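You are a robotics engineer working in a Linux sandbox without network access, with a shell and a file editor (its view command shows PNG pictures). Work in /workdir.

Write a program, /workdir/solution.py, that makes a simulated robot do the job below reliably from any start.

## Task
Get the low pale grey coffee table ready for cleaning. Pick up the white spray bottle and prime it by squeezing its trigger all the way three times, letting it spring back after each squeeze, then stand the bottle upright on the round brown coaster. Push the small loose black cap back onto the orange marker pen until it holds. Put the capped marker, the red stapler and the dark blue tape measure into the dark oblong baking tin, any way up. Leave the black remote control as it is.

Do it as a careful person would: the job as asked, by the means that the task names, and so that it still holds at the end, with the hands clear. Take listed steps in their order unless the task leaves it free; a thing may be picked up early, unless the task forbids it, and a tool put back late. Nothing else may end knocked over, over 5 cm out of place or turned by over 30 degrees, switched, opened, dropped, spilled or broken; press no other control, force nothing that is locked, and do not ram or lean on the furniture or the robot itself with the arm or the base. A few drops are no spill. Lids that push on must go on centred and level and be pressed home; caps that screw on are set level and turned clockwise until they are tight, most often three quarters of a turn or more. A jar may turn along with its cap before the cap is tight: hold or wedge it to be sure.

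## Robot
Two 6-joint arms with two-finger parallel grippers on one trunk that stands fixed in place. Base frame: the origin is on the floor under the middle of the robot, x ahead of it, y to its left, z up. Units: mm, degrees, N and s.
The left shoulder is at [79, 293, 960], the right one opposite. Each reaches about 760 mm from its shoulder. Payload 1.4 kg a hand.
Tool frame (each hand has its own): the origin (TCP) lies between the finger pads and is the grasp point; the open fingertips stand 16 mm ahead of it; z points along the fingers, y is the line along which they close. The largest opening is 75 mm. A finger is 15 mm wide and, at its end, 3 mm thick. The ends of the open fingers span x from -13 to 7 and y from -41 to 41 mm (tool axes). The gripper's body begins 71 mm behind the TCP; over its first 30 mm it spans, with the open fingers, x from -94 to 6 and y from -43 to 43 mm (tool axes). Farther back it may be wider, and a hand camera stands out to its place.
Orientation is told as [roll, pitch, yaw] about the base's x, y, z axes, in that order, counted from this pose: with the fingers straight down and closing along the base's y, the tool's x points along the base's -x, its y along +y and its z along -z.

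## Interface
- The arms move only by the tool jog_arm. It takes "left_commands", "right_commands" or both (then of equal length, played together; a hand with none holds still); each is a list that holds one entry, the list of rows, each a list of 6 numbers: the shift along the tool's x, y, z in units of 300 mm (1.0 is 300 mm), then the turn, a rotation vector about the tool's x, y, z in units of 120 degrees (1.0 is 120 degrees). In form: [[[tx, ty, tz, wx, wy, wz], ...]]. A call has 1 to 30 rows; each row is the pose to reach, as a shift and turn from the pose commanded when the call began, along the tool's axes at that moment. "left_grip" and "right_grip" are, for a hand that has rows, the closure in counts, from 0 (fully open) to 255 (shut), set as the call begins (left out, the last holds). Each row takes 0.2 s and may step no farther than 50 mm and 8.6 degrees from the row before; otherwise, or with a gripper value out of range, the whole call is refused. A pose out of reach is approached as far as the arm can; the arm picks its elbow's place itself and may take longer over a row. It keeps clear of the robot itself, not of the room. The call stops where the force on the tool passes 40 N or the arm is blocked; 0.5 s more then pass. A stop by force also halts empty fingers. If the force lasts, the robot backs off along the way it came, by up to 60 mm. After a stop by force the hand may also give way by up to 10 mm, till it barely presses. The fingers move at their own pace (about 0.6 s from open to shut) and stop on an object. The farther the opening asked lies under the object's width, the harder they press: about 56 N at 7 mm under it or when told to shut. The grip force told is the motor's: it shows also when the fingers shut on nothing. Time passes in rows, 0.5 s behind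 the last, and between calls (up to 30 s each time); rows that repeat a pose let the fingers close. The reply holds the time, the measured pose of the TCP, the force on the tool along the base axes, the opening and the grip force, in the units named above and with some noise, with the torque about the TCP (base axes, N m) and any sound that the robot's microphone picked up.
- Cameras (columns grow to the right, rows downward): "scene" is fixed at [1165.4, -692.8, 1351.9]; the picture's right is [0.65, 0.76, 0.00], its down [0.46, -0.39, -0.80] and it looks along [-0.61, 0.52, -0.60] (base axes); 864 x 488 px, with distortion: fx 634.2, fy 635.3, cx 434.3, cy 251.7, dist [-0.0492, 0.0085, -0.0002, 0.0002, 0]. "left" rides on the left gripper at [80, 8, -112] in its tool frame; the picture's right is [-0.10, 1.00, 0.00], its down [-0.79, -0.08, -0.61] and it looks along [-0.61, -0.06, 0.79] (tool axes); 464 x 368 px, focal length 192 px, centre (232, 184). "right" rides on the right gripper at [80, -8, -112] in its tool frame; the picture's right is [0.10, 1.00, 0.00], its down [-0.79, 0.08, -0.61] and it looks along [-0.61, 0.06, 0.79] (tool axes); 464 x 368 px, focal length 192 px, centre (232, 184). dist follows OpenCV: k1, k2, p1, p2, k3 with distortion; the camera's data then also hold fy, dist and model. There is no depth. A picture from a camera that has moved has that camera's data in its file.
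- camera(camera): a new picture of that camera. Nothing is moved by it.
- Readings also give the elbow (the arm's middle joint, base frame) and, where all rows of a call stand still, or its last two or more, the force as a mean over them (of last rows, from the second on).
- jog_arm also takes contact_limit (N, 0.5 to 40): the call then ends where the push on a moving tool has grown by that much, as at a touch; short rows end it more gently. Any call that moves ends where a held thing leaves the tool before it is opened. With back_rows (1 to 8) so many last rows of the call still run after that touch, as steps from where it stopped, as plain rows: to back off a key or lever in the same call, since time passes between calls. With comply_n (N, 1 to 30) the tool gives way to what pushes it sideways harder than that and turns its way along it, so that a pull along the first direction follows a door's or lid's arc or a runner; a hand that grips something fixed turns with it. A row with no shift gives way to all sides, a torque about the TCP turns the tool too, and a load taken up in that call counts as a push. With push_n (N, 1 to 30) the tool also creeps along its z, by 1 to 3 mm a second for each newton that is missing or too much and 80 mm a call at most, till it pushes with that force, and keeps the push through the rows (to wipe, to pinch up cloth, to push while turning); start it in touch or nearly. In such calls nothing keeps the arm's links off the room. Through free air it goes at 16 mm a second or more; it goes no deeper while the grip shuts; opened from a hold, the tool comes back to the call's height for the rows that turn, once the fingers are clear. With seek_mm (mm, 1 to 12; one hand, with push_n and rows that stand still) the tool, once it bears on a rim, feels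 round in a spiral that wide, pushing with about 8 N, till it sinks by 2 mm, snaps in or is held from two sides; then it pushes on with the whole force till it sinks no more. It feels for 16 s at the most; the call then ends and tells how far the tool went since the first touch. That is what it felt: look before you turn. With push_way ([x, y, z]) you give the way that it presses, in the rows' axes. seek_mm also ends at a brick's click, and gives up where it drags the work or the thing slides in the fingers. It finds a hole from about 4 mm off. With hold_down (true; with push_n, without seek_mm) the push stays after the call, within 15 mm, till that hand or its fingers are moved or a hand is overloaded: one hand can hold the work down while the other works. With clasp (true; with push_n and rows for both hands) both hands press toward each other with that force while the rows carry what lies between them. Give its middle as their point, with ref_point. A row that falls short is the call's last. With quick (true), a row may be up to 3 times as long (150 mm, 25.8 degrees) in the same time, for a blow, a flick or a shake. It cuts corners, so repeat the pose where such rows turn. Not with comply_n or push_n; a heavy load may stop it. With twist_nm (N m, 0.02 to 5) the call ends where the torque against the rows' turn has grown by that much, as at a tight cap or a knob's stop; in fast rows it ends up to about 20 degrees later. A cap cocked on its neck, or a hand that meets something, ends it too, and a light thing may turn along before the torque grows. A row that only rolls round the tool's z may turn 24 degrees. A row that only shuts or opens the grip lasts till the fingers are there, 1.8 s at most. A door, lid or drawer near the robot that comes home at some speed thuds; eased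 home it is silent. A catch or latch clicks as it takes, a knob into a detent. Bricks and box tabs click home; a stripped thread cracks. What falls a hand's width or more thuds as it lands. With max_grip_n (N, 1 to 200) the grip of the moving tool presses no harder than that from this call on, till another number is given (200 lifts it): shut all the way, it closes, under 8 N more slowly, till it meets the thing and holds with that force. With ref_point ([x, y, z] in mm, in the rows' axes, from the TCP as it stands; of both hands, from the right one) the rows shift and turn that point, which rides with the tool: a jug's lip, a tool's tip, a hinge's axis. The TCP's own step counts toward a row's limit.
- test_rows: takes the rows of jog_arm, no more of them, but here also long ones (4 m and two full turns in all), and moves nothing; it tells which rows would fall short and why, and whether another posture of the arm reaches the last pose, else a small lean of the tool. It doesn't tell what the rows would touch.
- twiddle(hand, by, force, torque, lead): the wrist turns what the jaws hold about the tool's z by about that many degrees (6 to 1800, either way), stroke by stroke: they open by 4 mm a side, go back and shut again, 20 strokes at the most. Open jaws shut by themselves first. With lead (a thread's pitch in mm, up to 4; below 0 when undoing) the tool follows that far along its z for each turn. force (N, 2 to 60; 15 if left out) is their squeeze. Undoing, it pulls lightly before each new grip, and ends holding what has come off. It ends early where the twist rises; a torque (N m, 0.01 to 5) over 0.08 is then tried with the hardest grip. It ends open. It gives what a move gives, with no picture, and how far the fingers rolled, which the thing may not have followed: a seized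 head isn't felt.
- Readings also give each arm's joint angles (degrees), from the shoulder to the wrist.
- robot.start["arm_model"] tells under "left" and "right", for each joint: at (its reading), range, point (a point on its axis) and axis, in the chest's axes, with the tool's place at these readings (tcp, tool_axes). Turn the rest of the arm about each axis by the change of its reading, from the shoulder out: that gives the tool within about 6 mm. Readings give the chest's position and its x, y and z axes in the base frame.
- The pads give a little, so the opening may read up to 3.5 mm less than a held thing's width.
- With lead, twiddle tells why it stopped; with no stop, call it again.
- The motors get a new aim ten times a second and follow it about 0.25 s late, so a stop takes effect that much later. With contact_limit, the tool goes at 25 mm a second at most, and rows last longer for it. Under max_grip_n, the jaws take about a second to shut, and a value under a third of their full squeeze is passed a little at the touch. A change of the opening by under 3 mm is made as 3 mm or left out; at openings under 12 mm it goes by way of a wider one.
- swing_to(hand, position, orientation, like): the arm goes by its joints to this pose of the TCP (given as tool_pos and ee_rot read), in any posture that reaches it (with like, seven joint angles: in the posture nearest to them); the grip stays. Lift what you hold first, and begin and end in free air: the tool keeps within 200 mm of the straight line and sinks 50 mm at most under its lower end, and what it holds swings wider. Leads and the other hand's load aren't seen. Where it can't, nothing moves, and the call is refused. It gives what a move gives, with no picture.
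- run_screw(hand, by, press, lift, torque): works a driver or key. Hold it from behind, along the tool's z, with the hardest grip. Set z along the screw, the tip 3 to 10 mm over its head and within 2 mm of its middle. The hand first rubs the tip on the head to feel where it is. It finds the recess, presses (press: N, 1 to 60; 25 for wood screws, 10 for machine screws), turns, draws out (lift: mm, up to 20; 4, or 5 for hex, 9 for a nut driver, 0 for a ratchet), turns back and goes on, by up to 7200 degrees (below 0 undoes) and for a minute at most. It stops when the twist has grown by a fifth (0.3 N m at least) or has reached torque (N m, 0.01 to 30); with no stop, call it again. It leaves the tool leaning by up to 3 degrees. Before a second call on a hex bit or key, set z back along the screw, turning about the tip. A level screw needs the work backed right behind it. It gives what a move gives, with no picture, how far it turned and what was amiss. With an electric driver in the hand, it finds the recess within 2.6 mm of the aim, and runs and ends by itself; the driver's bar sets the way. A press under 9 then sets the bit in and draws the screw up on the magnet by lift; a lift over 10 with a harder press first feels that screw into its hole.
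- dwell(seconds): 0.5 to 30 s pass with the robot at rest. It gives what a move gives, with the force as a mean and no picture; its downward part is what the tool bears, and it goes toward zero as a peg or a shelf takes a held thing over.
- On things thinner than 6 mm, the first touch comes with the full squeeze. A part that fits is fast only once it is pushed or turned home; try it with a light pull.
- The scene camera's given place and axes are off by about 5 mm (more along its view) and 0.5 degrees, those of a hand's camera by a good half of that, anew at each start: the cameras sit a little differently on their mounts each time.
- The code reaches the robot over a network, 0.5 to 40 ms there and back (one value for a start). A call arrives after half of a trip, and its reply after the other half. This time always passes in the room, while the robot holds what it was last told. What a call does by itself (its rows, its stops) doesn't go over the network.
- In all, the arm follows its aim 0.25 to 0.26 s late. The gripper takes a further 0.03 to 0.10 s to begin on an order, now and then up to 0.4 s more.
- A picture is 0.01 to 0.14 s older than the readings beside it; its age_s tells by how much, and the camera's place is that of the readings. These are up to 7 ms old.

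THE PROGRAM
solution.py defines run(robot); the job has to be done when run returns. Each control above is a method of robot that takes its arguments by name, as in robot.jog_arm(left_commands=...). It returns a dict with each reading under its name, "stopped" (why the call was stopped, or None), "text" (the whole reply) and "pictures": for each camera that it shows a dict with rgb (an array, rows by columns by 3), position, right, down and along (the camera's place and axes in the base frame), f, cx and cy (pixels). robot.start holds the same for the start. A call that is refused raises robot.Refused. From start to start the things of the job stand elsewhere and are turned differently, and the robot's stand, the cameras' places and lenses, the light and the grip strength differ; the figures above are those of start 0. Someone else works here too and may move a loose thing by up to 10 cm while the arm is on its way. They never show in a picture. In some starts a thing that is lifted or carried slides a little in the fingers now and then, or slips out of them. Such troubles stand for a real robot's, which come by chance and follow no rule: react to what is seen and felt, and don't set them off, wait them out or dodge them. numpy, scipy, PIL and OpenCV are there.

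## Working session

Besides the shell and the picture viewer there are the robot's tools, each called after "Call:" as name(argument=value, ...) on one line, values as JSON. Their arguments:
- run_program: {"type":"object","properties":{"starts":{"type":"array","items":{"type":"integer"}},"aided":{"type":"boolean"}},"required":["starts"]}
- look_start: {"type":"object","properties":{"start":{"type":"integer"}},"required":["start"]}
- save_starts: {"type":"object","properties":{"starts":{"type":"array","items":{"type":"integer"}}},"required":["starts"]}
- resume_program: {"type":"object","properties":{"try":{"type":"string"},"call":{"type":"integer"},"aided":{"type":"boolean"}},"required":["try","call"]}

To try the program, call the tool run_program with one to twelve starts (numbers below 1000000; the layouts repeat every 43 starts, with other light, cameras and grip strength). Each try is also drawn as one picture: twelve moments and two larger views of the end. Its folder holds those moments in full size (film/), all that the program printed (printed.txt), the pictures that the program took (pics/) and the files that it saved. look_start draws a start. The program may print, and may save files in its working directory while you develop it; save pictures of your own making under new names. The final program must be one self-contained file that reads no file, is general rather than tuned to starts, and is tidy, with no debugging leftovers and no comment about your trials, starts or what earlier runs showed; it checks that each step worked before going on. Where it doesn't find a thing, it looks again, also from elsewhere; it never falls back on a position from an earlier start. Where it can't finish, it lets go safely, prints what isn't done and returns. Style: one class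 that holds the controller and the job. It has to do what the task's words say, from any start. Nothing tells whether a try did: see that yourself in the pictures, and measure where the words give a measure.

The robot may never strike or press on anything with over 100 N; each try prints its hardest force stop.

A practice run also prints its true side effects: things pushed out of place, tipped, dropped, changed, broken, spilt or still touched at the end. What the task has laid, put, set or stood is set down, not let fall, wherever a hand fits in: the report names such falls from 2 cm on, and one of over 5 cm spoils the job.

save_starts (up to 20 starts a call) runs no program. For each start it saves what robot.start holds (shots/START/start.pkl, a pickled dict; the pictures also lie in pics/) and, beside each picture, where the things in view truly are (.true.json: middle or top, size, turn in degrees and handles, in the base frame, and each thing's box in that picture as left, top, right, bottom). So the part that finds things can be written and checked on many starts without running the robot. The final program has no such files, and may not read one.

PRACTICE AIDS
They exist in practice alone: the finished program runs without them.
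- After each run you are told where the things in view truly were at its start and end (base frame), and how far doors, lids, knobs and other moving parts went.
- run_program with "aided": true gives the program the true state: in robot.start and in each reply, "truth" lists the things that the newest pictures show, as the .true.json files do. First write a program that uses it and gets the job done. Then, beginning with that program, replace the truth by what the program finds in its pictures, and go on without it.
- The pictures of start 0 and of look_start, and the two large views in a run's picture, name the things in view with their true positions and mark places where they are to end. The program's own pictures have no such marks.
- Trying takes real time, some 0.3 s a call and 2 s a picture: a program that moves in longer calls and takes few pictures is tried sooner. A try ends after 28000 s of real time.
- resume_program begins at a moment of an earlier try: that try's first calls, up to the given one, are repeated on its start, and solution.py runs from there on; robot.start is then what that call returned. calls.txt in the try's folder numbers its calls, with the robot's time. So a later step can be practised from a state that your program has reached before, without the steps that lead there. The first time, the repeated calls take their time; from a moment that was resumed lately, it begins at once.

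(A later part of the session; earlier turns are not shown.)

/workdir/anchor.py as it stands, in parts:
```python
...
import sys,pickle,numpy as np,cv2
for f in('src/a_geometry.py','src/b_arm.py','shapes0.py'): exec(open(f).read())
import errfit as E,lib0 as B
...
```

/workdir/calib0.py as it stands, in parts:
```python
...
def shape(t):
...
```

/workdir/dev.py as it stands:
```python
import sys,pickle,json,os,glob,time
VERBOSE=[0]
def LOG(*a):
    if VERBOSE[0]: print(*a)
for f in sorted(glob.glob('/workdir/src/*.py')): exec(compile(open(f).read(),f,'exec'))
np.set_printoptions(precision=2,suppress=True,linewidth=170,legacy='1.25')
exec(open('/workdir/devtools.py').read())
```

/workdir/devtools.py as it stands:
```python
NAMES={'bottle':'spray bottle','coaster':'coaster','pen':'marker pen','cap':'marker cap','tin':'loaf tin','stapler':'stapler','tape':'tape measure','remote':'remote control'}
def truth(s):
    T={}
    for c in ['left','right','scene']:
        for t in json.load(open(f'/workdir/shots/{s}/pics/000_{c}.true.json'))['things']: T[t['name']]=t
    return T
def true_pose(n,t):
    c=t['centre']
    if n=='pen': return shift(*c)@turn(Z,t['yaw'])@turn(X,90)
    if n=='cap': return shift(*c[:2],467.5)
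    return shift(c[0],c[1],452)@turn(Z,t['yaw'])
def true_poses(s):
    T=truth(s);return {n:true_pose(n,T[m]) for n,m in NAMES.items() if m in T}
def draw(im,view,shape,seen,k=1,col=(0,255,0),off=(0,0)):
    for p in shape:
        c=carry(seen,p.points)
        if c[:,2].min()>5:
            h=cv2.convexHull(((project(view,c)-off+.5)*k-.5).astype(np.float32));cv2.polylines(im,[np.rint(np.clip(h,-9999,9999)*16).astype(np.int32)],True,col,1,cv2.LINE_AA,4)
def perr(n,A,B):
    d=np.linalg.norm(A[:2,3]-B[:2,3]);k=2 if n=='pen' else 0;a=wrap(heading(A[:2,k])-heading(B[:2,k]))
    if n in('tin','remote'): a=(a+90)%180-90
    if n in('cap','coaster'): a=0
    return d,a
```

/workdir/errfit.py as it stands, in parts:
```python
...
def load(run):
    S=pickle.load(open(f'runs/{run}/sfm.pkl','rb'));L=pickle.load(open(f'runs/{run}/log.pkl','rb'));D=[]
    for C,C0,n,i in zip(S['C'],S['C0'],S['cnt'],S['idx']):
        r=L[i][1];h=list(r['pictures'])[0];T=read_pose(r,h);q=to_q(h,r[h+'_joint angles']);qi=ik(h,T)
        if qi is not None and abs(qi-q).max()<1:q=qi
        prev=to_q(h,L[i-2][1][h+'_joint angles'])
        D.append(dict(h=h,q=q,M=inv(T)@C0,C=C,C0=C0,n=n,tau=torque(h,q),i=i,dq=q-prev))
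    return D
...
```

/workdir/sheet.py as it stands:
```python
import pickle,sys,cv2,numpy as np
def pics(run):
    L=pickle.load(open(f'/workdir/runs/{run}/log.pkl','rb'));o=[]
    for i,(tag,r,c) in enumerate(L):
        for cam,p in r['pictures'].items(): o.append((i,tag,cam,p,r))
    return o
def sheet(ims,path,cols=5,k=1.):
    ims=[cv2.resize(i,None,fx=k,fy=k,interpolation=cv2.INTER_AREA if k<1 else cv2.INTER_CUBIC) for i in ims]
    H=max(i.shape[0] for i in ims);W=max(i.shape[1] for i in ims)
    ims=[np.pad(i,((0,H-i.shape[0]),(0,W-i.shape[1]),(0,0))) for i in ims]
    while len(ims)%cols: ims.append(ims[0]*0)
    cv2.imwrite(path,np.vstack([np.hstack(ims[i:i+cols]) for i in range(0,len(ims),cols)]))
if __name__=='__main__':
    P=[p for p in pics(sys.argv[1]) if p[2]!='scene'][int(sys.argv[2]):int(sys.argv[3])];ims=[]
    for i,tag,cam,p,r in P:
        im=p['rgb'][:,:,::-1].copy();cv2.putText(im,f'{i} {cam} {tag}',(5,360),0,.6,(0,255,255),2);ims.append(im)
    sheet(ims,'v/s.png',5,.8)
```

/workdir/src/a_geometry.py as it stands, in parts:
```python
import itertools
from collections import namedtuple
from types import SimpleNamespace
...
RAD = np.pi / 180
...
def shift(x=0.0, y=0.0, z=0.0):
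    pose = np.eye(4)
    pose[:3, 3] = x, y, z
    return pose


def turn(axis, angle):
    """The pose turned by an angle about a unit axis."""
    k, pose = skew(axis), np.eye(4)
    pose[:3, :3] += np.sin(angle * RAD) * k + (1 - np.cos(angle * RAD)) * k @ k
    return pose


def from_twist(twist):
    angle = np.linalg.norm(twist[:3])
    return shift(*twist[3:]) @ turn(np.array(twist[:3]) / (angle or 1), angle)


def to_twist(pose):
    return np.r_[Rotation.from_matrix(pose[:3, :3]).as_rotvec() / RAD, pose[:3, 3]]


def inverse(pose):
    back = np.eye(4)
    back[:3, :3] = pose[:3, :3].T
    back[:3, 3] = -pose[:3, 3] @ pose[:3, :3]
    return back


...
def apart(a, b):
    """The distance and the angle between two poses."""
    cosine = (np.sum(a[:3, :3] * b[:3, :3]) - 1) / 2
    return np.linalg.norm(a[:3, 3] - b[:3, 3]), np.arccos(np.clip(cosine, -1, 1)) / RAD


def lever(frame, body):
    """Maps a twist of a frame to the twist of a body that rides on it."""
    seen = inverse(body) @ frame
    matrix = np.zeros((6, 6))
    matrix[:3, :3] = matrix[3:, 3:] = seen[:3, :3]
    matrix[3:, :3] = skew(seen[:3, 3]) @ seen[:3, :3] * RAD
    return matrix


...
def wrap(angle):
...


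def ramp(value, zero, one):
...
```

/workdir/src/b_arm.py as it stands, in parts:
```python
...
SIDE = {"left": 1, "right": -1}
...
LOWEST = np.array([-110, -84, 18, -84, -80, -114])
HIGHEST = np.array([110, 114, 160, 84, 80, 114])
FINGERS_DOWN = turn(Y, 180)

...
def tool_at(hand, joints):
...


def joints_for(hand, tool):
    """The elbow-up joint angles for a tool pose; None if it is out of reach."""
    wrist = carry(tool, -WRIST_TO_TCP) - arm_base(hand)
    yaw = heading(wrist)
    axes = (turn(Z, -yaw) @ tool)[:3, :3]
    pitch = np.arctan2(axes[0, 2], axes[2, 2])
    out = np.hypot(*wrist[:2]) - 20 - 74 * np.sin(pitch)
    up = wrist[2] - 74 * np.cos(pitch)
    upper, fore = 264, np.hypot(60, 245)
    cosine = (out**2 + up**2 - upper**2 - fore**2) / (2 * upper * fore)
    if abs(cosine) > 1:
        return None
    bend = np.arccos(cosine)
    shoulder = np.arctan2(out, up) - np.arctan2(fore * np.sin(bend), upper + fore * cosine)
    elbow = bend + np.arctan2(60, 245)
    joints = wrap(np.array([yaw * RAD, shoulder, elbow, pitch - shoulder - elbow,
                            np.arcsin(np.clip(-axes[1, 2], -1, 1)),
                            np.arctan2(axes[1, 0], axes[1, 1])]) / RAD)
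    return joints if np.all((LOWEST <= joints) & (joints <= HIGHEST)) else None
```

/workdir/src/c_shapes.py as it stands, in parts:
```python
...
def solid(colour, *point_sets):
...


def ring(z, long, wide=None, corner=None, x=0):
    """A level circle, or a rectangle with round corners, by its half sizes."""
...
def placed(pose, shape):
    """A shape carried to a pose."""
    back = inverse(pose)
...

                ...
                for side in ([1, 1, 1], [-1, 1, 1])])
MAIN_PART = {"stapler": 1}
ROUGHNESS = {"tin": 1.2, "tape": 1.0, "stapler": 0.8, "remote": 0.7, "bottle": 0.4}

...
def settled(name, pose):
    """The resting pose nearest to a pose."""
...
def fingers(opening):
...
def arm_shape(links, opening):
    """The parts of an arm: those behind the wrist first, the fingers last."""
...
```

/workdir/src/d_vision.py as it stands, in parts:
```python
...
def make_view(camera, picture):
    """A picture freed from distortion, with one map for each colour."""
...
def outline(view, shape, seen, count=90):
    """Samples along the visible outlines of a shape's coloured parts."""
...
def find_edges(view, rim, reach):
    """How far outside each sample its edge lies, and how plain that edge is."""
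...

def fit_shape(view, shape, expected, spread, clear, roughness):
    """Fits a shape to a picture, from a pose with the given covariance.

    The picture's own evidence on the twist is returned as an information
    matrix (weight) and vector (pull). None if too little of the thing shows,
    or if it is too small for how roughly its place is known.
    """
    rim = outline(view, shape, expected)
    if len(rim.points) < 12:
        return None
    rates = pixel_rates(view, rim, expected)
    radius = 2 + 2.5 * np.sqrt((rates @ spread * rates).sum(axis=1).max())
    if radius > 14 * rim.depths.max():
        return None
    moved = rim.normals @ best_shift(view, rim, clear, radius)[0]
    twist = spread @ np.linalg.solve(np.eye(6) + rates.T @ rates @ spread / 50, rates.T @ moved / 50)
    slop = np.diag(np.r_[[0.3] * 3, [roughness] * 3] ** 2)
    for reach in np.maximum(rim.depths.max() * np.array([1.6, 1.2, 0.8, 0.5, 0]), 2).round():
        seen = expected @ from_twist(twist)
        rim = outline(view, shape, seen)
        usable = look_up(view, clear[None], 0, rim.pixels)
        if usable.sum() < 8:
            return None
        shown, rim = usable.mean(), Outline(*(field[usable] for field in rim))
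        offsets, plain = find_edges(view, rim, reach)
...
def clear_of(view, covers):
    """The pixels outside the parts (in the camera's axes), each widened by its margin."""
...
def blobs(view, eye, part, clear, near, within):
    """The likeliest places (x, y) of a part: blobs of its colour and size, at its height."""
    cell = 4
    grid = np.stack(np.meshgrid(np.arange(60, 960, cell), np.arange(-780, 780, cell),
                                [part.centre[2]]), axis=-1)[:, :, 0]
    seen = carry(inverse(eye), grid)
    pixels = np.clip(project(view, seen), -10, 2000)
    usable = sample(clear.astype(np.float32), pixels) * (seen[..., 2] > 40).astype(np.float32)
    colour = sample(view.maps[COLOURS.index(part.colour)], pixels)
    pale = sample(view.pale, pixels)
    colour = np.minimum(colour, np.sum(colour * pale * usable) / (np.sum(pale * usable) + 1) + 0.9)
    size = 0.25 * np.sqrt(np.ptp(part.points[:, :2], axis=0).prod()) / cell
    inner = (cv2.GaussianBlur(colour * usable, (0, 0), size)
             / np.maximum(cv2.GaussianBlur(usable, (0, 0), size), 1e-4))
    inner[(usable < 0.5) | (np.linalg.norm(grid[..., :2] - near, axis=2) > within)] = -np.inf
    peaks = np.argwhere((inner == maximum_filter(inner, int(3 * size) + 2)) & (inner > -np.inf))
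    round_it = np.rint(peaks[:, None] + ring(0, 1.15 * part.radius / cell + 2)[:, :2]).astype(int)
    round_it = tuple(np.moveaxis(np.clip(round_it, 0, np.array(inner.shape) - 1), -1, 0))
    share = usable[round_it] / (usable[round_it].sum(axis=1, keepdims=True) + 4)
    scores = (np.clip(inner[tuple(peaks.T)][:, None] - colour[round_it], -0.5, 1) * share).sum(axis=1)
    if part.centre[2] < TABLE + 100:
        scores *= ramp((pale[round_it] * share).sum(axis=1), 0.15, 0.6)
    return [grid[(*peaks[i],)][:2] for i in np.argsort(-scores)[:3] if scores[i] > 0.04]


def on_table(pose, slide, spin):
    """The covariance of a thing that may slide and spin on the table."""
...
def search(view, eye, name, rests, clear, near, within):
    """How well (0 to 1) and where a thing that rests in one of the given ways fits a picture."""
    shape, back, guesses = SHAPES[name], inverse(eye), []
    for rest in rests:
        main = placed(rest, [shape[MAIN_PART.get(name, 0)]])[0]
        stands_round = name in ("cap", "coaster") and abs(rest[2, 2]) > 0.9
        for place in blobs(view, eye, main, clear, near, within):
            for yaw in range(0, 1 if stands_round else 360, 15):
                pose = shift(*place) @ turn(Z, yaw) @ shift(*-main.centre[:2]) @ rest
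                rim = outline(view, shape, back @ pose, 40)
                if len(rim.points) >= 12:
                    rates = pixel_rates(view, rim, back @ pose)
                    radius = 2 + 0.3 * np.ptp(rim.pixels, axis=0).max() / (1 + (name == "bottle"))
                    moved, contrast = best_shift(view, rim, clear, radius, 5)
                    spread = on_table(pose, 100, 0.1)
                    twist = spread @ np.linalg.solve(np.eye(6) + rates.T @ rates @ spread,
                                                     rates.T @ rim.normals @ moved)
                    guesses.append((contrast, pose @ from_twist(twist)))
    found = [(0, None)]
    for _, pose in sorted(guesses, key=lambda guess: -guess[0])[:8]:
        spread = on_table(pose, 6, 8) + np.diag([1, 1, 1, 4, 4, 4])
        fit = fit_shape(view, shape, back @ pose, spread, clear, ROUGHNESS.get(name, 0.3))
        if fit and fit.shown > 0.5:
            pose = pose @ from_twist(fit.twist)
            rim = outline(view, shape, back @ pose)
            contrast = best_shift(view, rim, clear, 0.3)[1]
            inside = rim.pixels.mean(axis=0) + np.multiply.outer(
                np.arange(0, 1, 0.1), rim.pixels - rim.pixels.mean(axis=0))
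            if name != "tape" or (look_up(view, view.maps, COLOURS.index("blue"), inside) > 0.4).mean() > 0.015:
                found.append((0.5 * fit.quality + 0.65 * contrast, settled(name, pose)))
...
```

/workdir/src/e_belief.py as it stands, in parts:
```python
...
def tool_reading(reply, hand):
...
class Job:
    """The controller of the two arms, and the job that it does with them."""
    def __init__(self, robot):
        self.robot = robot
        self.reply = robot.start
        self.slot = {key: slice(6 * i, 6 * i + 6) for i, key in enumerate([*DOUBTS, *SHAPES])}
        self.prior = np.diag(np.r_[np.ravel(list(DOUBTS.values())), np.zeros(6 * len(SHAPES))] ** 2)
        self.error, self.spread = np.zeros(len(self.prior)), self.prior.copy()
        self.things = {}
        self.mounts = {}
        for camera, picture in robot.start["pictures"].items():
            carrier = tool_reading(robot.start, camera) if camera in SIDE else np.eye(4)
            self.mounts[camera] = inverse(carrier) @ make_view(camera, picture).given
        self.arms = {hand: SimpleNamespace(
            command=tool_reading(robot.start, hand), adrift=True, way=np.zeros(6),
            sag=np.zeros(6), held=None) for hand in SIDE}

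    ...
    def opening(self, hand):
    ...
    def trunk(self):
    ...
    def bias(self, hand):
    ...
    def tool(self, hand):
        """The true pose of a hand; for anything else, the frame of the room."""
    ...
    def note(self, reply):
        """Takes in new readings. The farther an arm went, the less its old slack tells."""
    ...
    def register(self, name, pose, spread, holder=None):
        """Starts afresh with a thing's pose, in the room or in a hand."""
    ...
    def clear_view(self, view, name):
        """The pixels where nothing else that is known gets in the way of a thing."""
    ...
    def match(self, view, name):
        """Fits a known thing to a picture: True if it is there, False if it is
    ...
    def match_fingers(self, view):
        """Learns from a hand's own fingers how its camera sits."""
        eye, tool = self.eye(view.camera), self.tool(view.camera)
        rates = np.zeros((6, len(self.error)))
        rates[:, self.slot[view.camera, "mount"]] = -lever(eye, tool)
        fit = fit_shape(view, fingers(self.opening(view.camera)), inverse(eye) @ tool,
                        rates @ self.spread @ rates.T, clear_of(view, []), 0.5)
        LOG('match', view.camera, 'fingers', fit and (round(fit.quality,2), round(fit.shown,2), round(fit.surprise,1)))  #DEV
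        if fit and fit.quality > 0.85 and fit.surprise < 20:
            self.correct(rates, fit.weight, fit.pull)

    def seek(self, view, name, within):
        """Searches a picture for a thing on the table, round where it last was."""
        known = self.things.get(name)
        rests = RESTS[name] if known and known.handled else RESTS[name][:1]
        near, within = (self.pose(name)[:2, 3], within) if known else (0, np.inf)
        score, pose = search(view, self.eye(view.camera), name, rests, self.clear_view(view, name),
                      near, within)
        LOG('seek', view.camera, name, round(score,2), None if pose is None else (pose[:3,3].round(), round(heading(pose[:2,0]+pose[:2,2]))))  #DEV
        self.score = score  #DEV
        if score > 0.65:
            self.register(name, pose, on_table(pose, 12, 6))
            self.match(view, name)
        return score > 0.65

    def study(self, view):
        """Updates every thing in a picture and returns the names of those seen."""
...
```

```bash
cd /workdir && python t_dbg.py cap 0 1 2 4 5 6 7 8 9 11 14 16; python t_dbg.py tin 1 2 4 5 6 7 12 15 18 19 24 27; cat > t_dbg2.py <<'E'
from dev import *
from sheet import sheet
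n=sys.argv[1];ims=[]
for s in map(int,sys.argv[2:]):
    d=pickle.load(open(f'shots/{s}/start.pkl','rb'));j=Job(SimpleNamespace(start=d));v=make_view('scene',d['pictures']['scene']);T=true_poses(s)
    eye=j.eye('scene');clear=j.clear_view(v,n);ex=inverse(eye)@T[n]
    f=fit_shape(v,SHAPES[n],ex,on_table(T[n],10,3)+np.diag([1,1,1,4,4,4]),clear,ROUGHNESS.get(n,.3));seen=ex@from_twist(f.twist)
    rim=outline(v,SHAPES[n],seen);o,pl=find_edges(v,rim,3);c=np.rint(rim.pixels.mean(0))-[110,90];k=2.5
    im=cv2.resize(cv2.getRectSubPix(d['pictures']['scene']['rgb'][:,:,::-1].copy(),(221,181),tuple(c+[110,90])),None,fx=k,fy=k,interpolation=cv2.INTER_CUBIC)
    for p,q,e in zip(rim.pixels,pl,rim.pixels+o[:,None]*rim.normals):
        cv2.circle(im,tuple(np.rint((p-c+.5)*k).astype(int)),1,(0,255,0),-1);cv2.circle(im,tuple(np.rint((e-c+.5)*k).astype(int)),2,(int(255*(1-q)),0,int(255*q)),-1)
    ims.append(im)
sheet(ims,'v/s.png',3)
E
python t_dbg2.py tin 1 2 5 12 15 18
```

```text
0 [699, 683, 688] contrast 0.79 (0.96, 1.0) [41.15 34.66 32.55] [193.46 179.57 174.72]
1 [678, 679, 699] contrast 0.79 (1.0, 1.0) [78.79 67.25 63.61] [174.94 162.96 159.55]
2 [482, 639, 397] contrast 0.78 (1.0, 1.0) [24.07 17.46 14.46] [179.2  161.59 155.54]
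4 [299, 253, 176] contrast 0.77 (0.89, 1.0) [24.14 20.71 19.87] [212.17 197.28 198.02]
5 [132, 16, 546] contrast 0.42 (0.45, 1.0) [81.87 85.25 87.48] [166.84  91.67  63.56]
6 [711, 710, 721] contrast 0.80 (1.0, 1.0) [24.09 22.47 22.6 ] [189.75 177.19 176.4 ]
7 [716, 648, 674] contrast 0.79 (1.0, 1.0) [17.47 13.1  13.2 ] [179.19 170.6  172.18]
8 [675, 635, 628] contrast 0.80 (1.0, 1.0) [18.69 14.76 14.61] [175.38 163.02 161.03]
9 [513, 274, 321] contrast 0.76 (0.83, 1.0) [33.59 29.48 27.38] [231.55 227.77 235.43]
11 [800, 800, 806] contrast 0.80 (1.0, 1.0) [16.83 13.75 12.25] [174.95 163.44 158.94]
14 [596, 474, 472] contrast 0.79 (1.0, 1.0) [68.95 59.94 54.31] [208.16 200.93 198.44]
16 [271, 458, 12] contrast 0.80 (1.0, 1.0) [20.43 18.62 18.43] [185.57 184.63 183.55]
1 [11, 546, 449] contrast 0.73 (0.59, 1.0) [43.99 41.41 40.19] [74.9  66.01 63.18]
2 [735, 12, 634] contrast 0.72 (0.56, 1.0) [56.55 53.58 52.97] [42.   37.45 37.42]
4 [19, 414, 330] contrast 0.61 (0.46, 0.83) [57.99 54.51 56.74] [33.12 31.25 31.55]
5 [4, 242, 426] contrast 0.59 (0.62, 0.91) [64.91 62.48 59.74] [65.54 61.49 58.87]
6 [4, 578, 350] contrast 0.69 (0.67, 0.98) [39.97 40.17 42.54] [137.73 120.24 114.65]
7 [24, 429, 385] contrast 0.69 (0.62, 1.0) [66.47 62.66 66.64] [33.81 30.7  32.09]
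12 [67, 231, 634] contrast 0.71 (0.7, 1.0) [54.11 52.08 52.14] [155.45 141.52 135.45]
15 [502, 43, 585] contrast 0.46 (0.58, 0.57) [55.7  53.13 52.12] [123.79 106.41  94.27]
18 [7, 504, 363] contrast 0.45 (0.43, 0.6) [50.73 48.92 51.32] [75.18 74.01 76.13]
19 [546, 15, 343] contrast 0.62 (0.48, 0.98) [61.19 52.22 49.17] [151.01 123.33 109.84]
24 [59, 559, 330] contrast 0.55 (0.52, 0.88) [171.09 168.53 168.2 ] [174.21 157.41 153.65]
27 [319, 79, 471] contrast 0.43 (0.4, 0.6) [51.61 46.91 44.84] [155.48 151.84 147.34]
```

View /workdir/v/s.png

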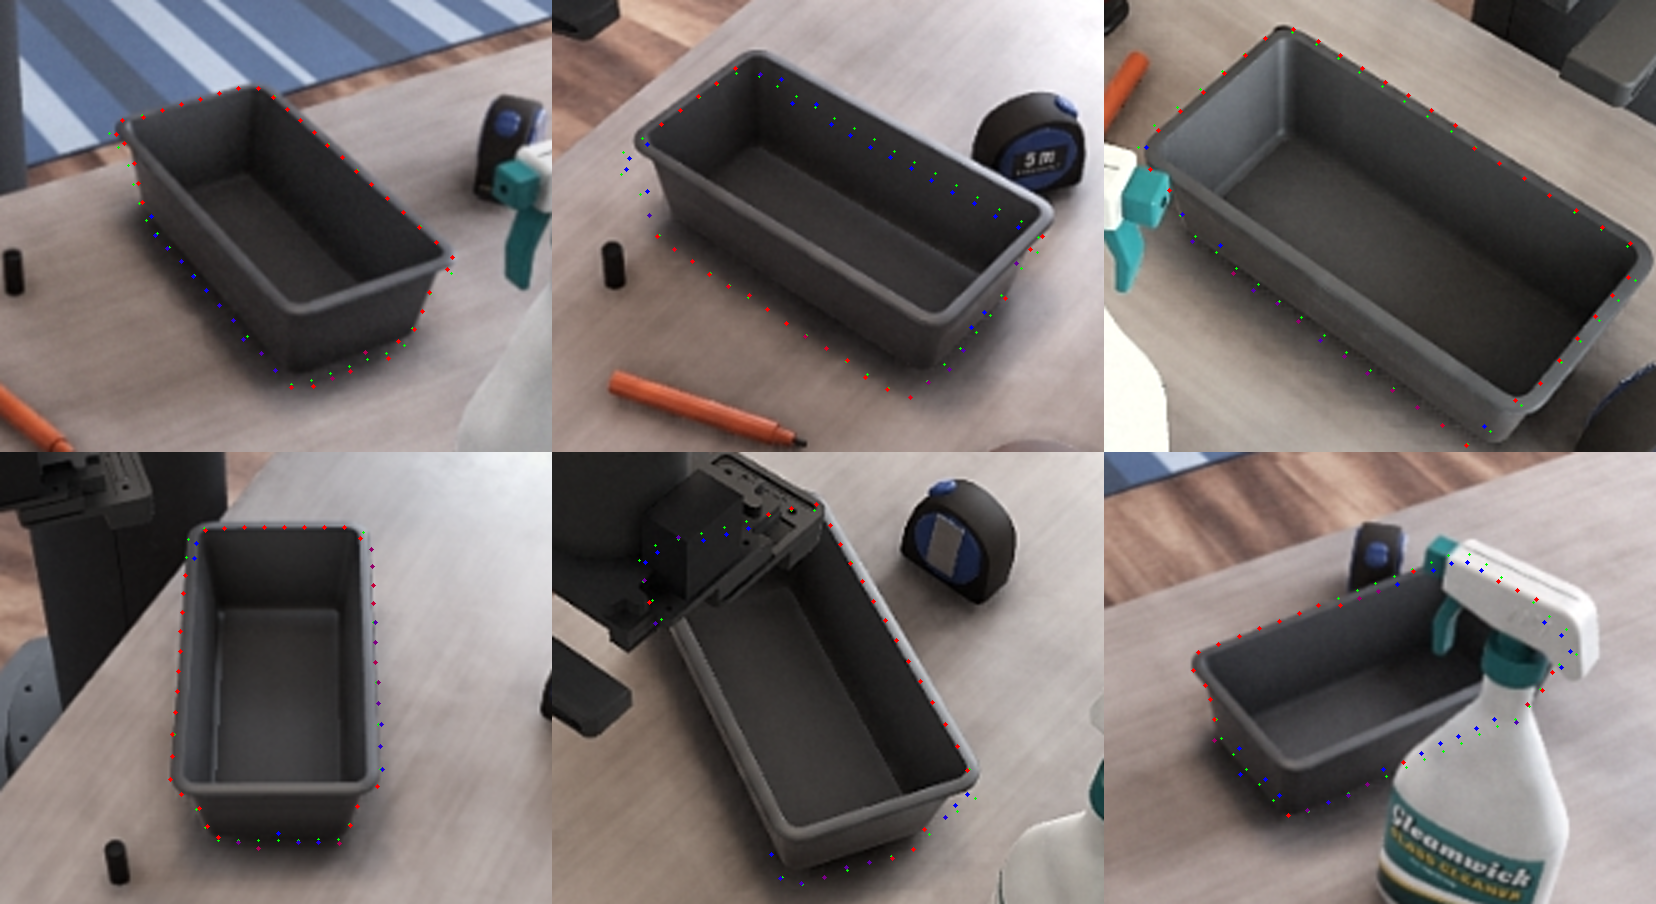

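```bash
cd /workdir && python - <<'E'
s=open('src/c_shapes.py').read()
s=s.replace('MAIN_PART = {"stapler": 1}\n','''# The tin's foot fades into its shadow, so only the edge of its mouth is fitted.
EDGES = {"tin": [solid("dark", ring(69, 119, 59, 12), ring(69.5, 119, 59, 12))]}
MAIN_PART = {"stapler": 1}
''')
open('src/c_shapes.py','w').write(s)
s=open('src/d_vision.py').read()
s=s.replace('def fit_shape(view, shape, expected, spread, clear, roughness):','def fit_shape(view, shape, expected, spread, clear, name=None):')
s=s.replace('''    slop = np.diag(np.r_[[0.3] * 3, [roughness]''','''    shape, roughness = EDGES.get(name, shape), ROUGHNESS.get(name, 0.4)
    slop = np.diag(np.r_[[0.3] * 3, [roughness]''')
s=s.replace("clear, ROUGHNESS.get(name, 0.3))","clear, name)")
s=s.replace("np.argsort(-scores)[:3] if","np.argsort(-scores) if").replace("for place in blobs(view, eye, main, clear, near, within):","for place in blobs(view, eye, main, clear, near, within)[:16 if stands_round else 3]:")
open('src/d_vision.py','w').write(s)
s=open('src/e_belief.py').read()
s=s.replace("ROUGHNESS.get(name, 0.3))","name)").replace("clear_of(view, []), 0.5)","clear_of(view, []))")
open('src/e_belief.py','w').write(s)
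s=open('src/c_shapes.py').read()
s=s.replace('"remote": 0.7, "bottle": 0.4}','"remote": 0.7, "pen": 0.25, "cap": 0.25}')
open('src/c_shapes.py','w').write(s)
E
sed -i 's/ROUGHNESS.get(n,.3)/n/' t_dbg.py t_dbg2.py; python t_scene.py | cut -c57-
```

```text
a 91   9    0  tin 86  11    1  rem 51 --        tap  0 --        cap 66 692    0! 0.9
a 96   8    0  tin 70  13    1  rem 64 --        tap 84  12 -176! cap 54 --        0.9
a 86  17    0  tin 65  16    0  rem 51 --        tap 81  22  177! cap 41 --        0.9
a 101   5    0  tin 84   6    0  rem  0 --        tap 77   7    0  cap 101   5    0  0.9
a 100   5    0  tin 76  10    0  rem 73   3   -1  tap 83  14 -175! cap 93   5    0  0.9
a 95   5    0  tin 72   7    0  rem 72 found     tap 74  12   12  cap 48 --        0.9
a 95   4    0  tin 72   6    3  rem 53 --        tap  0 --        cap 101   5    0  0.9
a 99   7    0  tin 83   9    0  rem 40 --        tap 96   7 -179! cap 59 --        0.9
a 98   1    0  tin 82   5    1  rem 45 --        tap 100   3    1  cap 60 --        0.9
a 100   7    0  tin 92   6    1  rem 76 found     tap 80   8    2  cap 47 --        0.9
a 59 --        tin 85  10    0  rem 38 --        tap  0 --        cap 91   0    0  1.0
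a 100   4    0  tin 55 --        rem 71   7    0  tap 101   3  178! cap 64 --        0.9
a 99   9    0  tin 75  12    0  rem 40 --        tap 101  13    1  cap 101  10    0  0.9
coa 83   4    0  tin 66   7    0  rem 60 --        tap 92   8    0  cap 101   5    0  0.9
a 99   6    0  tin 83   8   -2  rem 73 found     tap  0 --        cap 29 --        0.9
a 101  12    0  tin 42 --        rem 48 --        tap 91  17 -178! cap 101  13    0  0.9
a 102   1    0  tin 68   1    0  rem 72   5    0  tap 84   3    0  cap 101   3    0  0.9
a 100   8    0  tin 53 --        rem 81 found     tap  0 --        cap 101  11    0  0.8
a 95   6    0  tin 57 --        rem 61 --        tap  0 --        cap 101   5    0  0.8
a 98   4    0  tin 46 --        rem 70 found     tap  0 --        cap 101   4    0  0.8
a 85  20    0  tin 71  12    0  rem 89 found     tap  0 --        cap 73 812    0! 0.8
a 101  15    0  tin 82  15    0  rem 91  15    0  tap 87  14 -179! cap 59 --        0.8
a 100   5    0  tin 79   6    0  rem 80 found     tap 66  10 -102! cap 100   3    0  0.9
oa 92   3    0  tin 85   9    0  rem 86   2    0  tap 76   4    0  cap 98   2    0  0.9
oa 102   5    0  tin 56 --        rem 47 --        tap 95  10 -178! cap 101   6    0  0.9
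a 79   3    0  tin 62 --        rem 73   5    0  tap 46 --        cap 101   7    0  0.9
a 87   1    0  tin 44 --        rem 41 --        tap  0 --        cap 54 --        0.9
oa 102   8    0  tin 47 --        rem 84 found     tap 94  11    0  cap 18 --        0.9
a 83   4    0  tin 67 774   18! rem 41 --        tap  0 --        cap 57 --        0.9
a 68  10    0  tin 78  17    0  rem 66 found     tap 81  16    1  cap 49 --        0.9
```

```bash
cd /workdir && python - <<'E'
s=open('src/d_vision.py').read()
s=s.replace('''    colour = np.minimum(colour, np.sum(colour * pale * usable) / (np.sum(pale * usable) + 1) + 0.9)
''','''    colour = np.tanh(1.3 * (colour - np.sum(colour * pale * usable) / (np.sum(pale * usable) + 1)))
''')
s=s.replace("int(3 * size) + 2))","int(3 * size) + 5))")
s=s.replace("ring(0, 1.15 * part.radius / cell + 2)","ring(0, 1.15 * part.radius / cell + 1)")
open('src/d_vision.py','w').write(s)
s=open('src/b_arm.py').read()
s=s.replace('"""The elbow-up joint angles for a tool pose; None if it is out of reach."""','"""The elbow-up joint angles for a tool pose; None if it is too far."""')
s=s[:s.index('    joints = wrap(np.array([yaw')]+'''    return wrap(np.array([yaw * RAD, shoulder, elbow, pitch - shoulder - elbow,
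                          np.arcsin(np.clip(-axes[1, 2], -1, 1)),
                          np.arctan2(axes[1, 0], axes[1, 1])]) / RAD)


def travel(a, b):
    """Roughly how far the hand goes between two sets of joint angles."""
    return np.linalg.norm((a - b) * [7, 8, 6, 4, 3, 1.5])


def strain(joints):
    """How awkward a posture is: 0 while no joint is near its end."""
    return np.sum(ramp(np.minimum(joints - LOWEST, HIGHEST - joints), 20, 0) ** 2)


'''
s=s.replace('''FINGERS_DOWN = ''','''FRICTION = np.array([0.15, 0.65, 0.25, 0.2, 0.3, 0.25])
STIFFNESS = np.array([80, 80, 80, 10, 10, 10]) * 1000 * RAD  # N mm a degree
FINGERS_DOWN = ''')
open('src/b_arm.py','w').write(s)
E
python t_scene.py | cut -c73- | awk '{printf "%s | ", $(NF-5)" "$(NF-4)" "$(NF-3)" "$(NF-2)" "$(NF-1)} END {print ""}'
```

```text
-- cap 100 5 0 | -176! cap 101 6 0 | -178! cap 101 14 0 | -- cap 101 5 0 | -- cap 94 4 0 | 12 10 cap 50 -- | -- cap 101 5 0 | 0 cap 101 3 0 | 1 cap 101 1 0 | 9 -177! cap 43 -- | -- cap 91 0 0 | 1 178! cap 58 -- | 1 cap 101 11 0 | -5 cap 101 5 0 | -- cap 101 5 0 | -179! cap 101 13 0 | 0 cap 101 1 0 | -- cap 101 11 0 | -- cap 101 5 0 | -- cap 101 4 0 | -- cap 73 812 0! | -178! cap 100 15 0 | -26! cap 100 5 0 | 0 cap 98 1 0 | -178! cap 101 6 0 | -- cap 101 7 0 | -- cap 101 1 0 | 12 179! cap 25 -- | 0 -- cap 57 -- | 13 1 cap 56 -- | 
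```

```bash
cd /workdir && cat > src/f_motion.py <<'E'
    # Moving the arms.

    def solve(self, hand, pose, excess=0):
        """The joint readings at which a tool is truly at a pose; None if out of reach."""
        joints = joints_for(hand, inverse(self.trunk()) @ pose)
        if joints is not None:
            joints = joints - self.bias(hand)
            if np.all((LOWEST - excess <= joints) & (joints <= HIGHEST + excess)):
                return joints
        return None

    def solids(self, name, pose=None):
        pose = self.pose(name) if pose is None else pose
        return placed(pose, TIN_WALLS if name == "tin" else SHAPES[name])

    def obstacles(self, *without):
        """The trunk, and the arms and things but for those named and what they hold."""
        parts = list(TRUNK)
        for hand in SIDE.keys() - without:
            parts += arm_shape(self.links(hand), self.opening(hand))
        for name, thing in self.things.items():
            if name not in without and thing.holder not in without:
                parts += self.solids(name)
        return parts

    def load(self, hand):
        """The parts that a hand carries, in its own axes."""
        return [part for name, thing in self.things.items() if thing.holder == hand
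                for part in self.solids(name, thing.pose)]

    def room(self, hand, joints, opening, obstacles, load=()):
        """How far an arm and its load stay from the obstacles and the table.

        Fingers and load may go down to the table; they count as 8 mm higher.
        """
        links = self.links(hand, joints)
        arm, load = arm_shape(links, opening)[1:], placed(links[6], load)
        heights = np.array([part.points[:, 2].min() - TABLE for part in arm + load])
        heights[len(arm) - 6:] += 8
        return min(gap(arm + load, obstacles), heights.min())

    def send(self, commands, **options):
        """Plays lists of commanded poses, one for each moving hand; returns any stop."""
        rows = {}
        for hand, poses in commands.items():
            back = inverse(self.arms[hand].command)
            twists = np.array([to_twist(back @ pose) for pose in poses])
            rows[hand + "_commands"] = [np.c_[twists[:, 3:] / 300, twists[:, :3] / 120].tolist()]
        if max(np.abs(row).max() for row in rows.values()) > 0.03:
            verdict = self.robot.test_rows(**rows)["text"]
            if "would fall short" in verdict:
                LOG(verdict[:600])  #DEV
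                raise RuntimeError("the arm can't follow its path")
        self.note(self.robot.jog_arm(**rows, **options))
        stopped = self.reply["stopped"] or ("out of reach" in self.reply["text"] and "out of reach")
        for hand, poses in commands.items():
            arm = self.arms[hand]
            arm.command = tool_reading(self.reply, hand) if stopped else poses[-1]
            arm.adrift = arm.adrift or bool(stopped)
        if stopped: LOG('STOP', stopped, [l for l in self.reply['text'].split('\n') if 'reach' in l])  #DEV
        self.check_holds()
        return stopped

    def drive(self, hand, path, pace, **options):
        """Takes an arm along a path of joint readings, pace mm a row; returns any stop.

        The command leads the path by the joints' friction and by their sag.
        """
        arm, aims = self.arms[hand], []
        for before, joints in zip(path, path[1:]):
            arm.way = np.where(abs(joints - before) > 0.08, np.sign(joints - before), arm.way)
            aims.append(joints + arm.sag + FRICTION * arm.way)
        poses = paced([arm.command] + [tool_at(hand, aim) for aim in aims], pace)
        poses.append(poses[-1])
        for chunk in np.array_split(poses, len(poses) // 31 + 1):
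            stopped = self.send({hand: chunk}, **options)
            if stopped:
                arm.way = np.zeros(6)
                return stopped
        arm.sag = np.clip(aims[-1] - self.joints(hand) - FRICTION * arm.way, -MOST_SAG, MOST_SAG)
        return None

    def line(self, hand, goal, pace=20, **options):
        """Takes a tool straight to a pose; returns any stop."""
        path = [self.solve(hand, pose, 3) for pose in between(self.tool(hand), goal, 10)]
        if any(joints is None for joints in path):
            raise RuntimeError("a pose is out of reach")
        return self.drive(hand, [self.joints(hand)] + path, pace, **options)

    def glide(self, hand, goal, pace=20, within=np.inf):
        """Takes a tool straight through free air, and corrects it till it is near enough."""
        for _ in range(4):
            if self.line(hand, goal, pace):
                raise RuntimeError("the arm met something")
            distance, angle = apart(self.tool(hand), goal)
            LOG('glide', hand, round(distance,1), round(angle,1))  #DEV
            if distance < within and angle < within / 2:
                break

    def route(self, hand, goal):
        """A path of joint readings that keeps clear of everything."""
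        start, obstacles, load = self.joints(hand), self.obstacles(hand), self.load(hand)

        def room(joints):
            upright = self.arms[hand].held != "bottle" or self.stays_level(hand, joints)
            return self.room(hand, joints, self.opening(hand), obstacles, load) if upright else -99

        ends = [(joints, room(joints)) for joints in (start, goal)]

        @functools.cache
        def is_free(i, j):
            a, b, along = stops[i], stops[j], 10
            while along < travel(a, b):
                joints = a + (b - a) * along / travel(a, b)
                spare = room(joints) - min(
                    28, *(free - 3 + 0.2 * travel(end, joints) for end, free in ends))
                if spare < 0:
                    return False
                along += 8 + spare
            return True

        raised = [self.solve(hand, shift(z=up) @ self.links(hand, end)[6])
                  for end in (start, goal) for up in (40, 90, 160)]
        stops = [start, goal] + [joints for joints in raised if joints is not None]
        for centre in [start, goal, (start + goal) / 2, parked(hand)] * 8:
            stops.append(np.clip(centre + self.random.normal([0, -15, 5, 0, 0, 0], 18), LOWEST, HIGHEST))
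        ways = [(0, *via, 1) for count in range(3)
                for via in itertools.permutations(range(2, len(stops)), count)]
        for way in sorted(ways, key=lambda way: sum(
                travel(stops[i], stops[j]) + 25 for i, j in zip(way, way[1:]))):
            if all(map(is_free, way, way[1:])):
                return [start] + [joints for i, j in zip(way, way[1:]) for joints in np.linspace(
                    stops[i], stops[j], int(travel(stops[i], stops[j]) / 15) + 2)[1:]]
        raise RuntimeError("no free path")

    def stays_level(self, hand, joints):
        """Whether a hand at these joint readings leans much as it does now."""
        return self.links(hand, joints)[6][2, :3] @ self.tool(hand)[2, :3] > np.cos(20 * RAD)

    def move(self, hand, goal):
        """Takes an arm through free air to given joint readings."""
        arm = self.arms[hand]
        if arm.adrift and self.room(hand, self.joints(hand), self.opening(hand),
                                    self.obstacles(hand), self.load(hand)) > 20:
            self.anchor(hand)
        if self.drive(hand, self.route(hand, goal), 28 if arm.held else 42):
            raise RuntimeError("the arm met something")

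    def anchor(self, hand):
        """Makes the robot's commanded pose, vague after a stop, the one on record."""
        arm = self.arms[hand]
        angles = Rotation.from_matrix((arm.command @ FINGERS_DOWN)[:3, :3]).as_euler("xyz", degrees=True)
        try:
            self.note(self.robot.swing_to(
                hand=hand, position=arm.command[:3, 3].tolist(), orientation=angles.tolist(),
                like=list(self.reply[hand + "_joint angles"])))
            arm.adrift = False
        except self.robot.Refused as refusal:
            LOG('anchor refused', refusal)  #DEV
            arm.adrift = True

    def park(self, hand):
        if travel(self.joints(hand), parked(hand)) > 60:
            self.move(hand, parked(hand))

    def set_grip(self, hand, opening, **options):
        counts = int(np.clip(round(255 * (1 - opening / 75)), 0, 255))
        self.send({hand: [self.arms[hand].command] * 2}, **{hand + "_grip": counts}, **options)

    def check_holds(self):
        """Raises if a thing has left the fingers; it is then sought under the hand."""
        for hand, arm in self.arms.items():
            if arm.held and self.opening(hand) < arm.width - 5:
                name = arm.held
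                self.let_go(hand, 60)
                raise RuntimeError(f"the {name} slipped from the fingers")

    def let_go(self, hand, doubt):
        """Notes that what a hand held now rests on the table."""
        arm = self.arms[hand]
        pose = settled(arm.held, self.pose(arm.held))
        self.register(arm.held, pose, on_table(pose, doubt, doubt))
        arm.held, arm.sag = None, np.zeros(6)

    # Looking.

    def picture(self, camera):
        return make_view(camera, self.robot.camera(camera=camera)["pictures"][camera])

    def look(self, camera):
        """Takes a picture and returns the names of the things seen in it."""
        view = self.picture(camera)
        seen = self.study(view)
        SHOW(self, view)  #DEV
        return seen

    def survey(self):
        """Looks over the table with all cameras, to find the things and the robot's errors."""
        for hand in SIDE:
            self.anchor(hand)
            self.set_grip(hand, 75)
            self.glide(hand, shift(z=max(10, 830 - self.tool(hand)[2, 3])) @ self.tool(hand), 40)
            self.park(hand)
        shots = [(self.reply, self.picture("scene"))]
        for hand, side in SIDE.items():
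            for x, y, yaw, tilt, roll in SURVEY:
                self.move(hand, self.solve(hand, aimed((x, y * side, 820), yaw * side, tilt, roll * side)))
                shots.append((self.reply, self.picture(hand)))
            self.park(hand)
        SAVE('shots', shots)  #DEV
        self.digest(shots)

    def digest(self, shots):
        """Goes over the survey's pictures three times, each time from better guesses."""
        now = self.reply
        for wanted in (PLAIN_THINGS, PLAIN_THINGS + FAINT_THINGS, ()):
            self.spread += 0.1 * self.prior
            for name, thing in self.things.items():
                self.register(name, thing.pose, on_table(thing.pose, 8, 3))
            for reply, view in shots:
                self.note(reply)
                if view.camera in SIDE:
                    self.match_fingers(view)
                self.study(view)
                for name in wanted:
                    if name not in self.things and (name in PLAIN_THINGS or "tin" in self.things):
                        self.seek(view, name, np.inf)
                if not wanted: SHOW(self, view)  #DEV
            LOG('sightings', {n: t.sightings for n, t in self.things.items()})  #DEV
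            self.things = {name: thing for name, thing in self.things.items() if thing.sightings > 1}
        self.note(now)

E
python - <<'E'
s=open('/workdir/src/a_geometry.py').read()
s=s.replace("import itertools\n","import functools\nimport itertools\n")
s=s.replace('''def lever(frame''','''def between(a, b, step):
    """The poses on the straight way from a to b, a step (mm) or less apart, a left out."""
    twist = to_twist(inverse(a) @ b)
    count = int(max(np.linalg.norm(twist[3:]), 5.5 * np.linalg.norm(twist[:3])) / step) + 1
    return [a @ from_twist(twist * (i + 1) / count) for i in range(count)]


def paced(poses, pace):
    """A path of poses cut into steps of the given length, shorter at both ends."""
    run = np.cumsum([0] + [max(distance, 5.5 * angle) + 1e-6
                           for distance, angle in map(apart, poses, poses[1:])])
    speeds = np.arange(int(run[-1] / pace) + 2.0)
    speeds = np.minimum(np.minimum(speeds, speeds[::-1]) + 0.5, 1)
    marks = np.interp(speeds.cumsum() * run[-1] / speeds.sum(), run, np.arange(len(run)))
    firsts = np.minimum(marks.astype(int), len(poses) - 2)
    return [poses[i] @ from_twist(to_twist(inverse(poses[i]) @ poses[i + 1]) * (mark - i))
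            for i, mark in zip(firsts, marks)]


def lever(frame''')
s=s.replace("speeds = np.arange(int(run[-1] / pace) + 2.0)","speeds = np.arange(np.ceil(run[-1] / pace) + 1)")
open('/workdir/src/a_geometry.py','w').write(s)
s=open('/workdir/src/b_arm.py').read()
s=s.replace('''FINGERS_DOWN = ''','''MOST_SAG = np.array([1, 4, 4, 12, 8, 3])
FINGERS_DOWN = ''')
s=s.replace('''def travel(a''','''def aimed(point, yaw, tilt, roll=0):
    """A tool pose whose fingers are raised by a tilt from straight down toward a yaw."""
    return shift(*point) @ turn(Z, yaw) @ turn(Y, 180 - tilt) @ turn(Z, roll)


def parked(hand):
    """The joints of an arm that waits, high up and out at its side."""
    return np.array([30 * SIDE[hand], 20, 115, 25, 0, 0])


def travel(a''')
open('/workdir/src/b_arm.py','w').write(s)
s=open('/workdir/src/e_belief.py').read()
s=s.replace('''CHEST = ''','''PLAIN_THINGS = ("bottle", "stapler", "pen", "coaster", "tin")
FAINT_THINGS = ("tape", "remote", "cap")
SURVEY = [(330, 350, 0, 0, 0), (420, 280, -10, 30, 0), (400, 150, -50, 20, -40),
          (310, 130, -30, -5, 30)]
CHEST = ''',1)
s=s.replace("sag=np.zeros(6), held=None)","sag=np.zeros(6), held=None, width=0)").replace("        self.things = {}\n","        self.things = {}\n        self.random = np.random.default_rng(0)\n")
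s=s.replace('''        if score > 0.65:
            self.register(name, pose, on_table(pose, 12, 6))
            self.match(view, name)
        return score > 0.65''','''        if score < SURE_ENOUGH.get(name, 0.72):
            return False
        self.register(name, pose, on_table(pose, 12, 6))
        self.match(view, name)
        return True''').replace("SURVEY = [","SURE_ENOUGH = {\"cap\": 0.82, \"tin\": 0.68}\nSURVEY = [")
open('/workdir/src/e_belief.py','w').write(s)
E
cat > dev.py <<'E'
import sys,pickle,json,os,glob,time
VERBOSE=[0]
def LOG(*a):
    if VERBOSE[0]: print(*a)
def SHOW(*a): pass
def SAVE(*a): pass
def source(): return ''.join(open(f).read() for f in sorted(glob.glob('/workdir/src/*.py')))
open(f'/tmp/all{os.getpid()}.py','w').write(source());exec(compile(source(),f'/tmp/all{os.getpid()}.py','exec'))
np.set_printoptions(precision=2,suppress=True,linewidth=170,legacy='1.25')
exec(open('/workdir/devtools.py').read())
E
cat > hooks.py <<'E'
import pickle,json,os,sys,time,traceback
_log=[];_n=[0];JOB=[None]
def LOG(*a):
    j=JOB[0]
    with open('log.txt','a') as f: print('%6.1f'%(j.reply['t'] if j else 0),*a,file=f)
def SAVE(n,o):
    pickle.dump([(r,{k:(v.astype(np.uint8) if k=='rgb' else v) for k,v in vars(w).items() if k in('camera',)},w.raw) for r,w in o] if n=='shots' else o,open(n+'.pkl','wb'))
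def SHOW(j,view,tag=''):
    _n[0]+=1;k=2 if view.camera in SIDE else 1;rgb=view.raw['rgb'] if k==2 else view.rgb.astype(np.uint8)
    im=cv2.resize(rgb[:300 if k==2 else 999,:,::-1].copy(),None,fx=k,fy=k,interpolation=cv2.INTER_CUBIC);back=inverse(j.eye(view.camera))
    for n in j.things: draw(im,view,SHAPES[n],back@j.pose(n),k)
    for h in SIDE: draw(im,view,placed(j.tool(h),fingers(j.opening(h)))[::3],back,k,(0,200,255))
    cv2.putText(im,'%d t=%.0f %s %s'%(_n[0],j.reply['t'],view.camera,tag),(5,im.shape[0]-8),0,.7,(0,255,255),2)
    os.makedirs('ov',exist_ok=True);cv2.imwrite('ov/%03d.jpg'%_n[0],im);LOG('PIC',_n[0],view.camera)
    tr={t['name']:t for t in view.truth or []}
    if tr: LOG('truth',{m:(tr[m]['centre'],tr[m].get('yaw'),tr[m].get('tilt')) for n,m in NAMES.items() if m in tr and n in j.things and j.things[n].holder})
def install():
    np.set_printoptions(precision=2,suppress=True,linewidth=200,legacy='1.25')
    init=Job.__init__
    def init2(s,robot): init(s,robot);JOB[0]=s
    Job.__init__=init2
    def picture(s,camera):
        r=s.robot.camera(camera=camera);v=make_view(camera,r['pictures'][camera]);v.raw=r['pictures'][camera];v.truth=r.get('truth');return v
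    Job.picture=picture
E
cat > build.py <<'E'
import sys,glob,re
src=''.join(open(f).read() for f in sorted(glob.glob('/workdir/src/*.py')))
if len(sys.argv)>1 and sys.argv[1]=='final':
    out=''.join(l for l in src.splitlines(True) if '#DEV' not in l).rstrip()+'\n'
else:
    out=src+'\n\n'+open('/workdir/devtools.py').read()+open('/workdir/hooks.py').read()+'install()\n'+(open(sys.argv[1]).read() if len(sys.argv)>1 else '')
open('/workdir/solution.py','w').write(out);compile(out,'solution.py','exec');print(len(out.splitlines()),'lines')
E
cat > x1.py <<'E'
def run(robot):
    j=Job(robot);j.survey();T=true_poses(int(os.getcwd().split('start')[-1]))
    print(' '.join('%s %d %d/%d'%(n,*perr(n,j.pose(n),T[n]),j.things[n].sightings) if n in j.things and n in T else n+' ?' for n in SHAPES))
E
python build.py x1.py; python - <<'E'
from dev import *
for h,side in SIDE.items():
    print(tool_at(h,parked(h))[:3,3],[joints_for(h,aimed((x,y*side,820),yaw*side,tilt,roll*side)).round() for x,y,yaw,tilt,roll in SURVEY])
E
```

```text
1064 lines
[377.66 483.4  836.41] [array([  9.,  21., 119.,  41.,   0.,   9.]), array([ -2.,  15., 130.,   6.,   4.,   7.]), array([-18.,  25., 113.,  25.,  10., -10.]), array([-37.,  29., 107.,  49.,   1.,  23.])]
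[ 377.66 -483.4   836.41] [array([ -9.,  21., 119.,  41.,   0.,  -9.]), array([  2.,  15., 130.,   6.,  -4.,  -7.]), array([ 18.,  25., 113.,  25., -10.,  10.]), array([ 37.,  29., 107.,  49.,  -1., -23.])]
```

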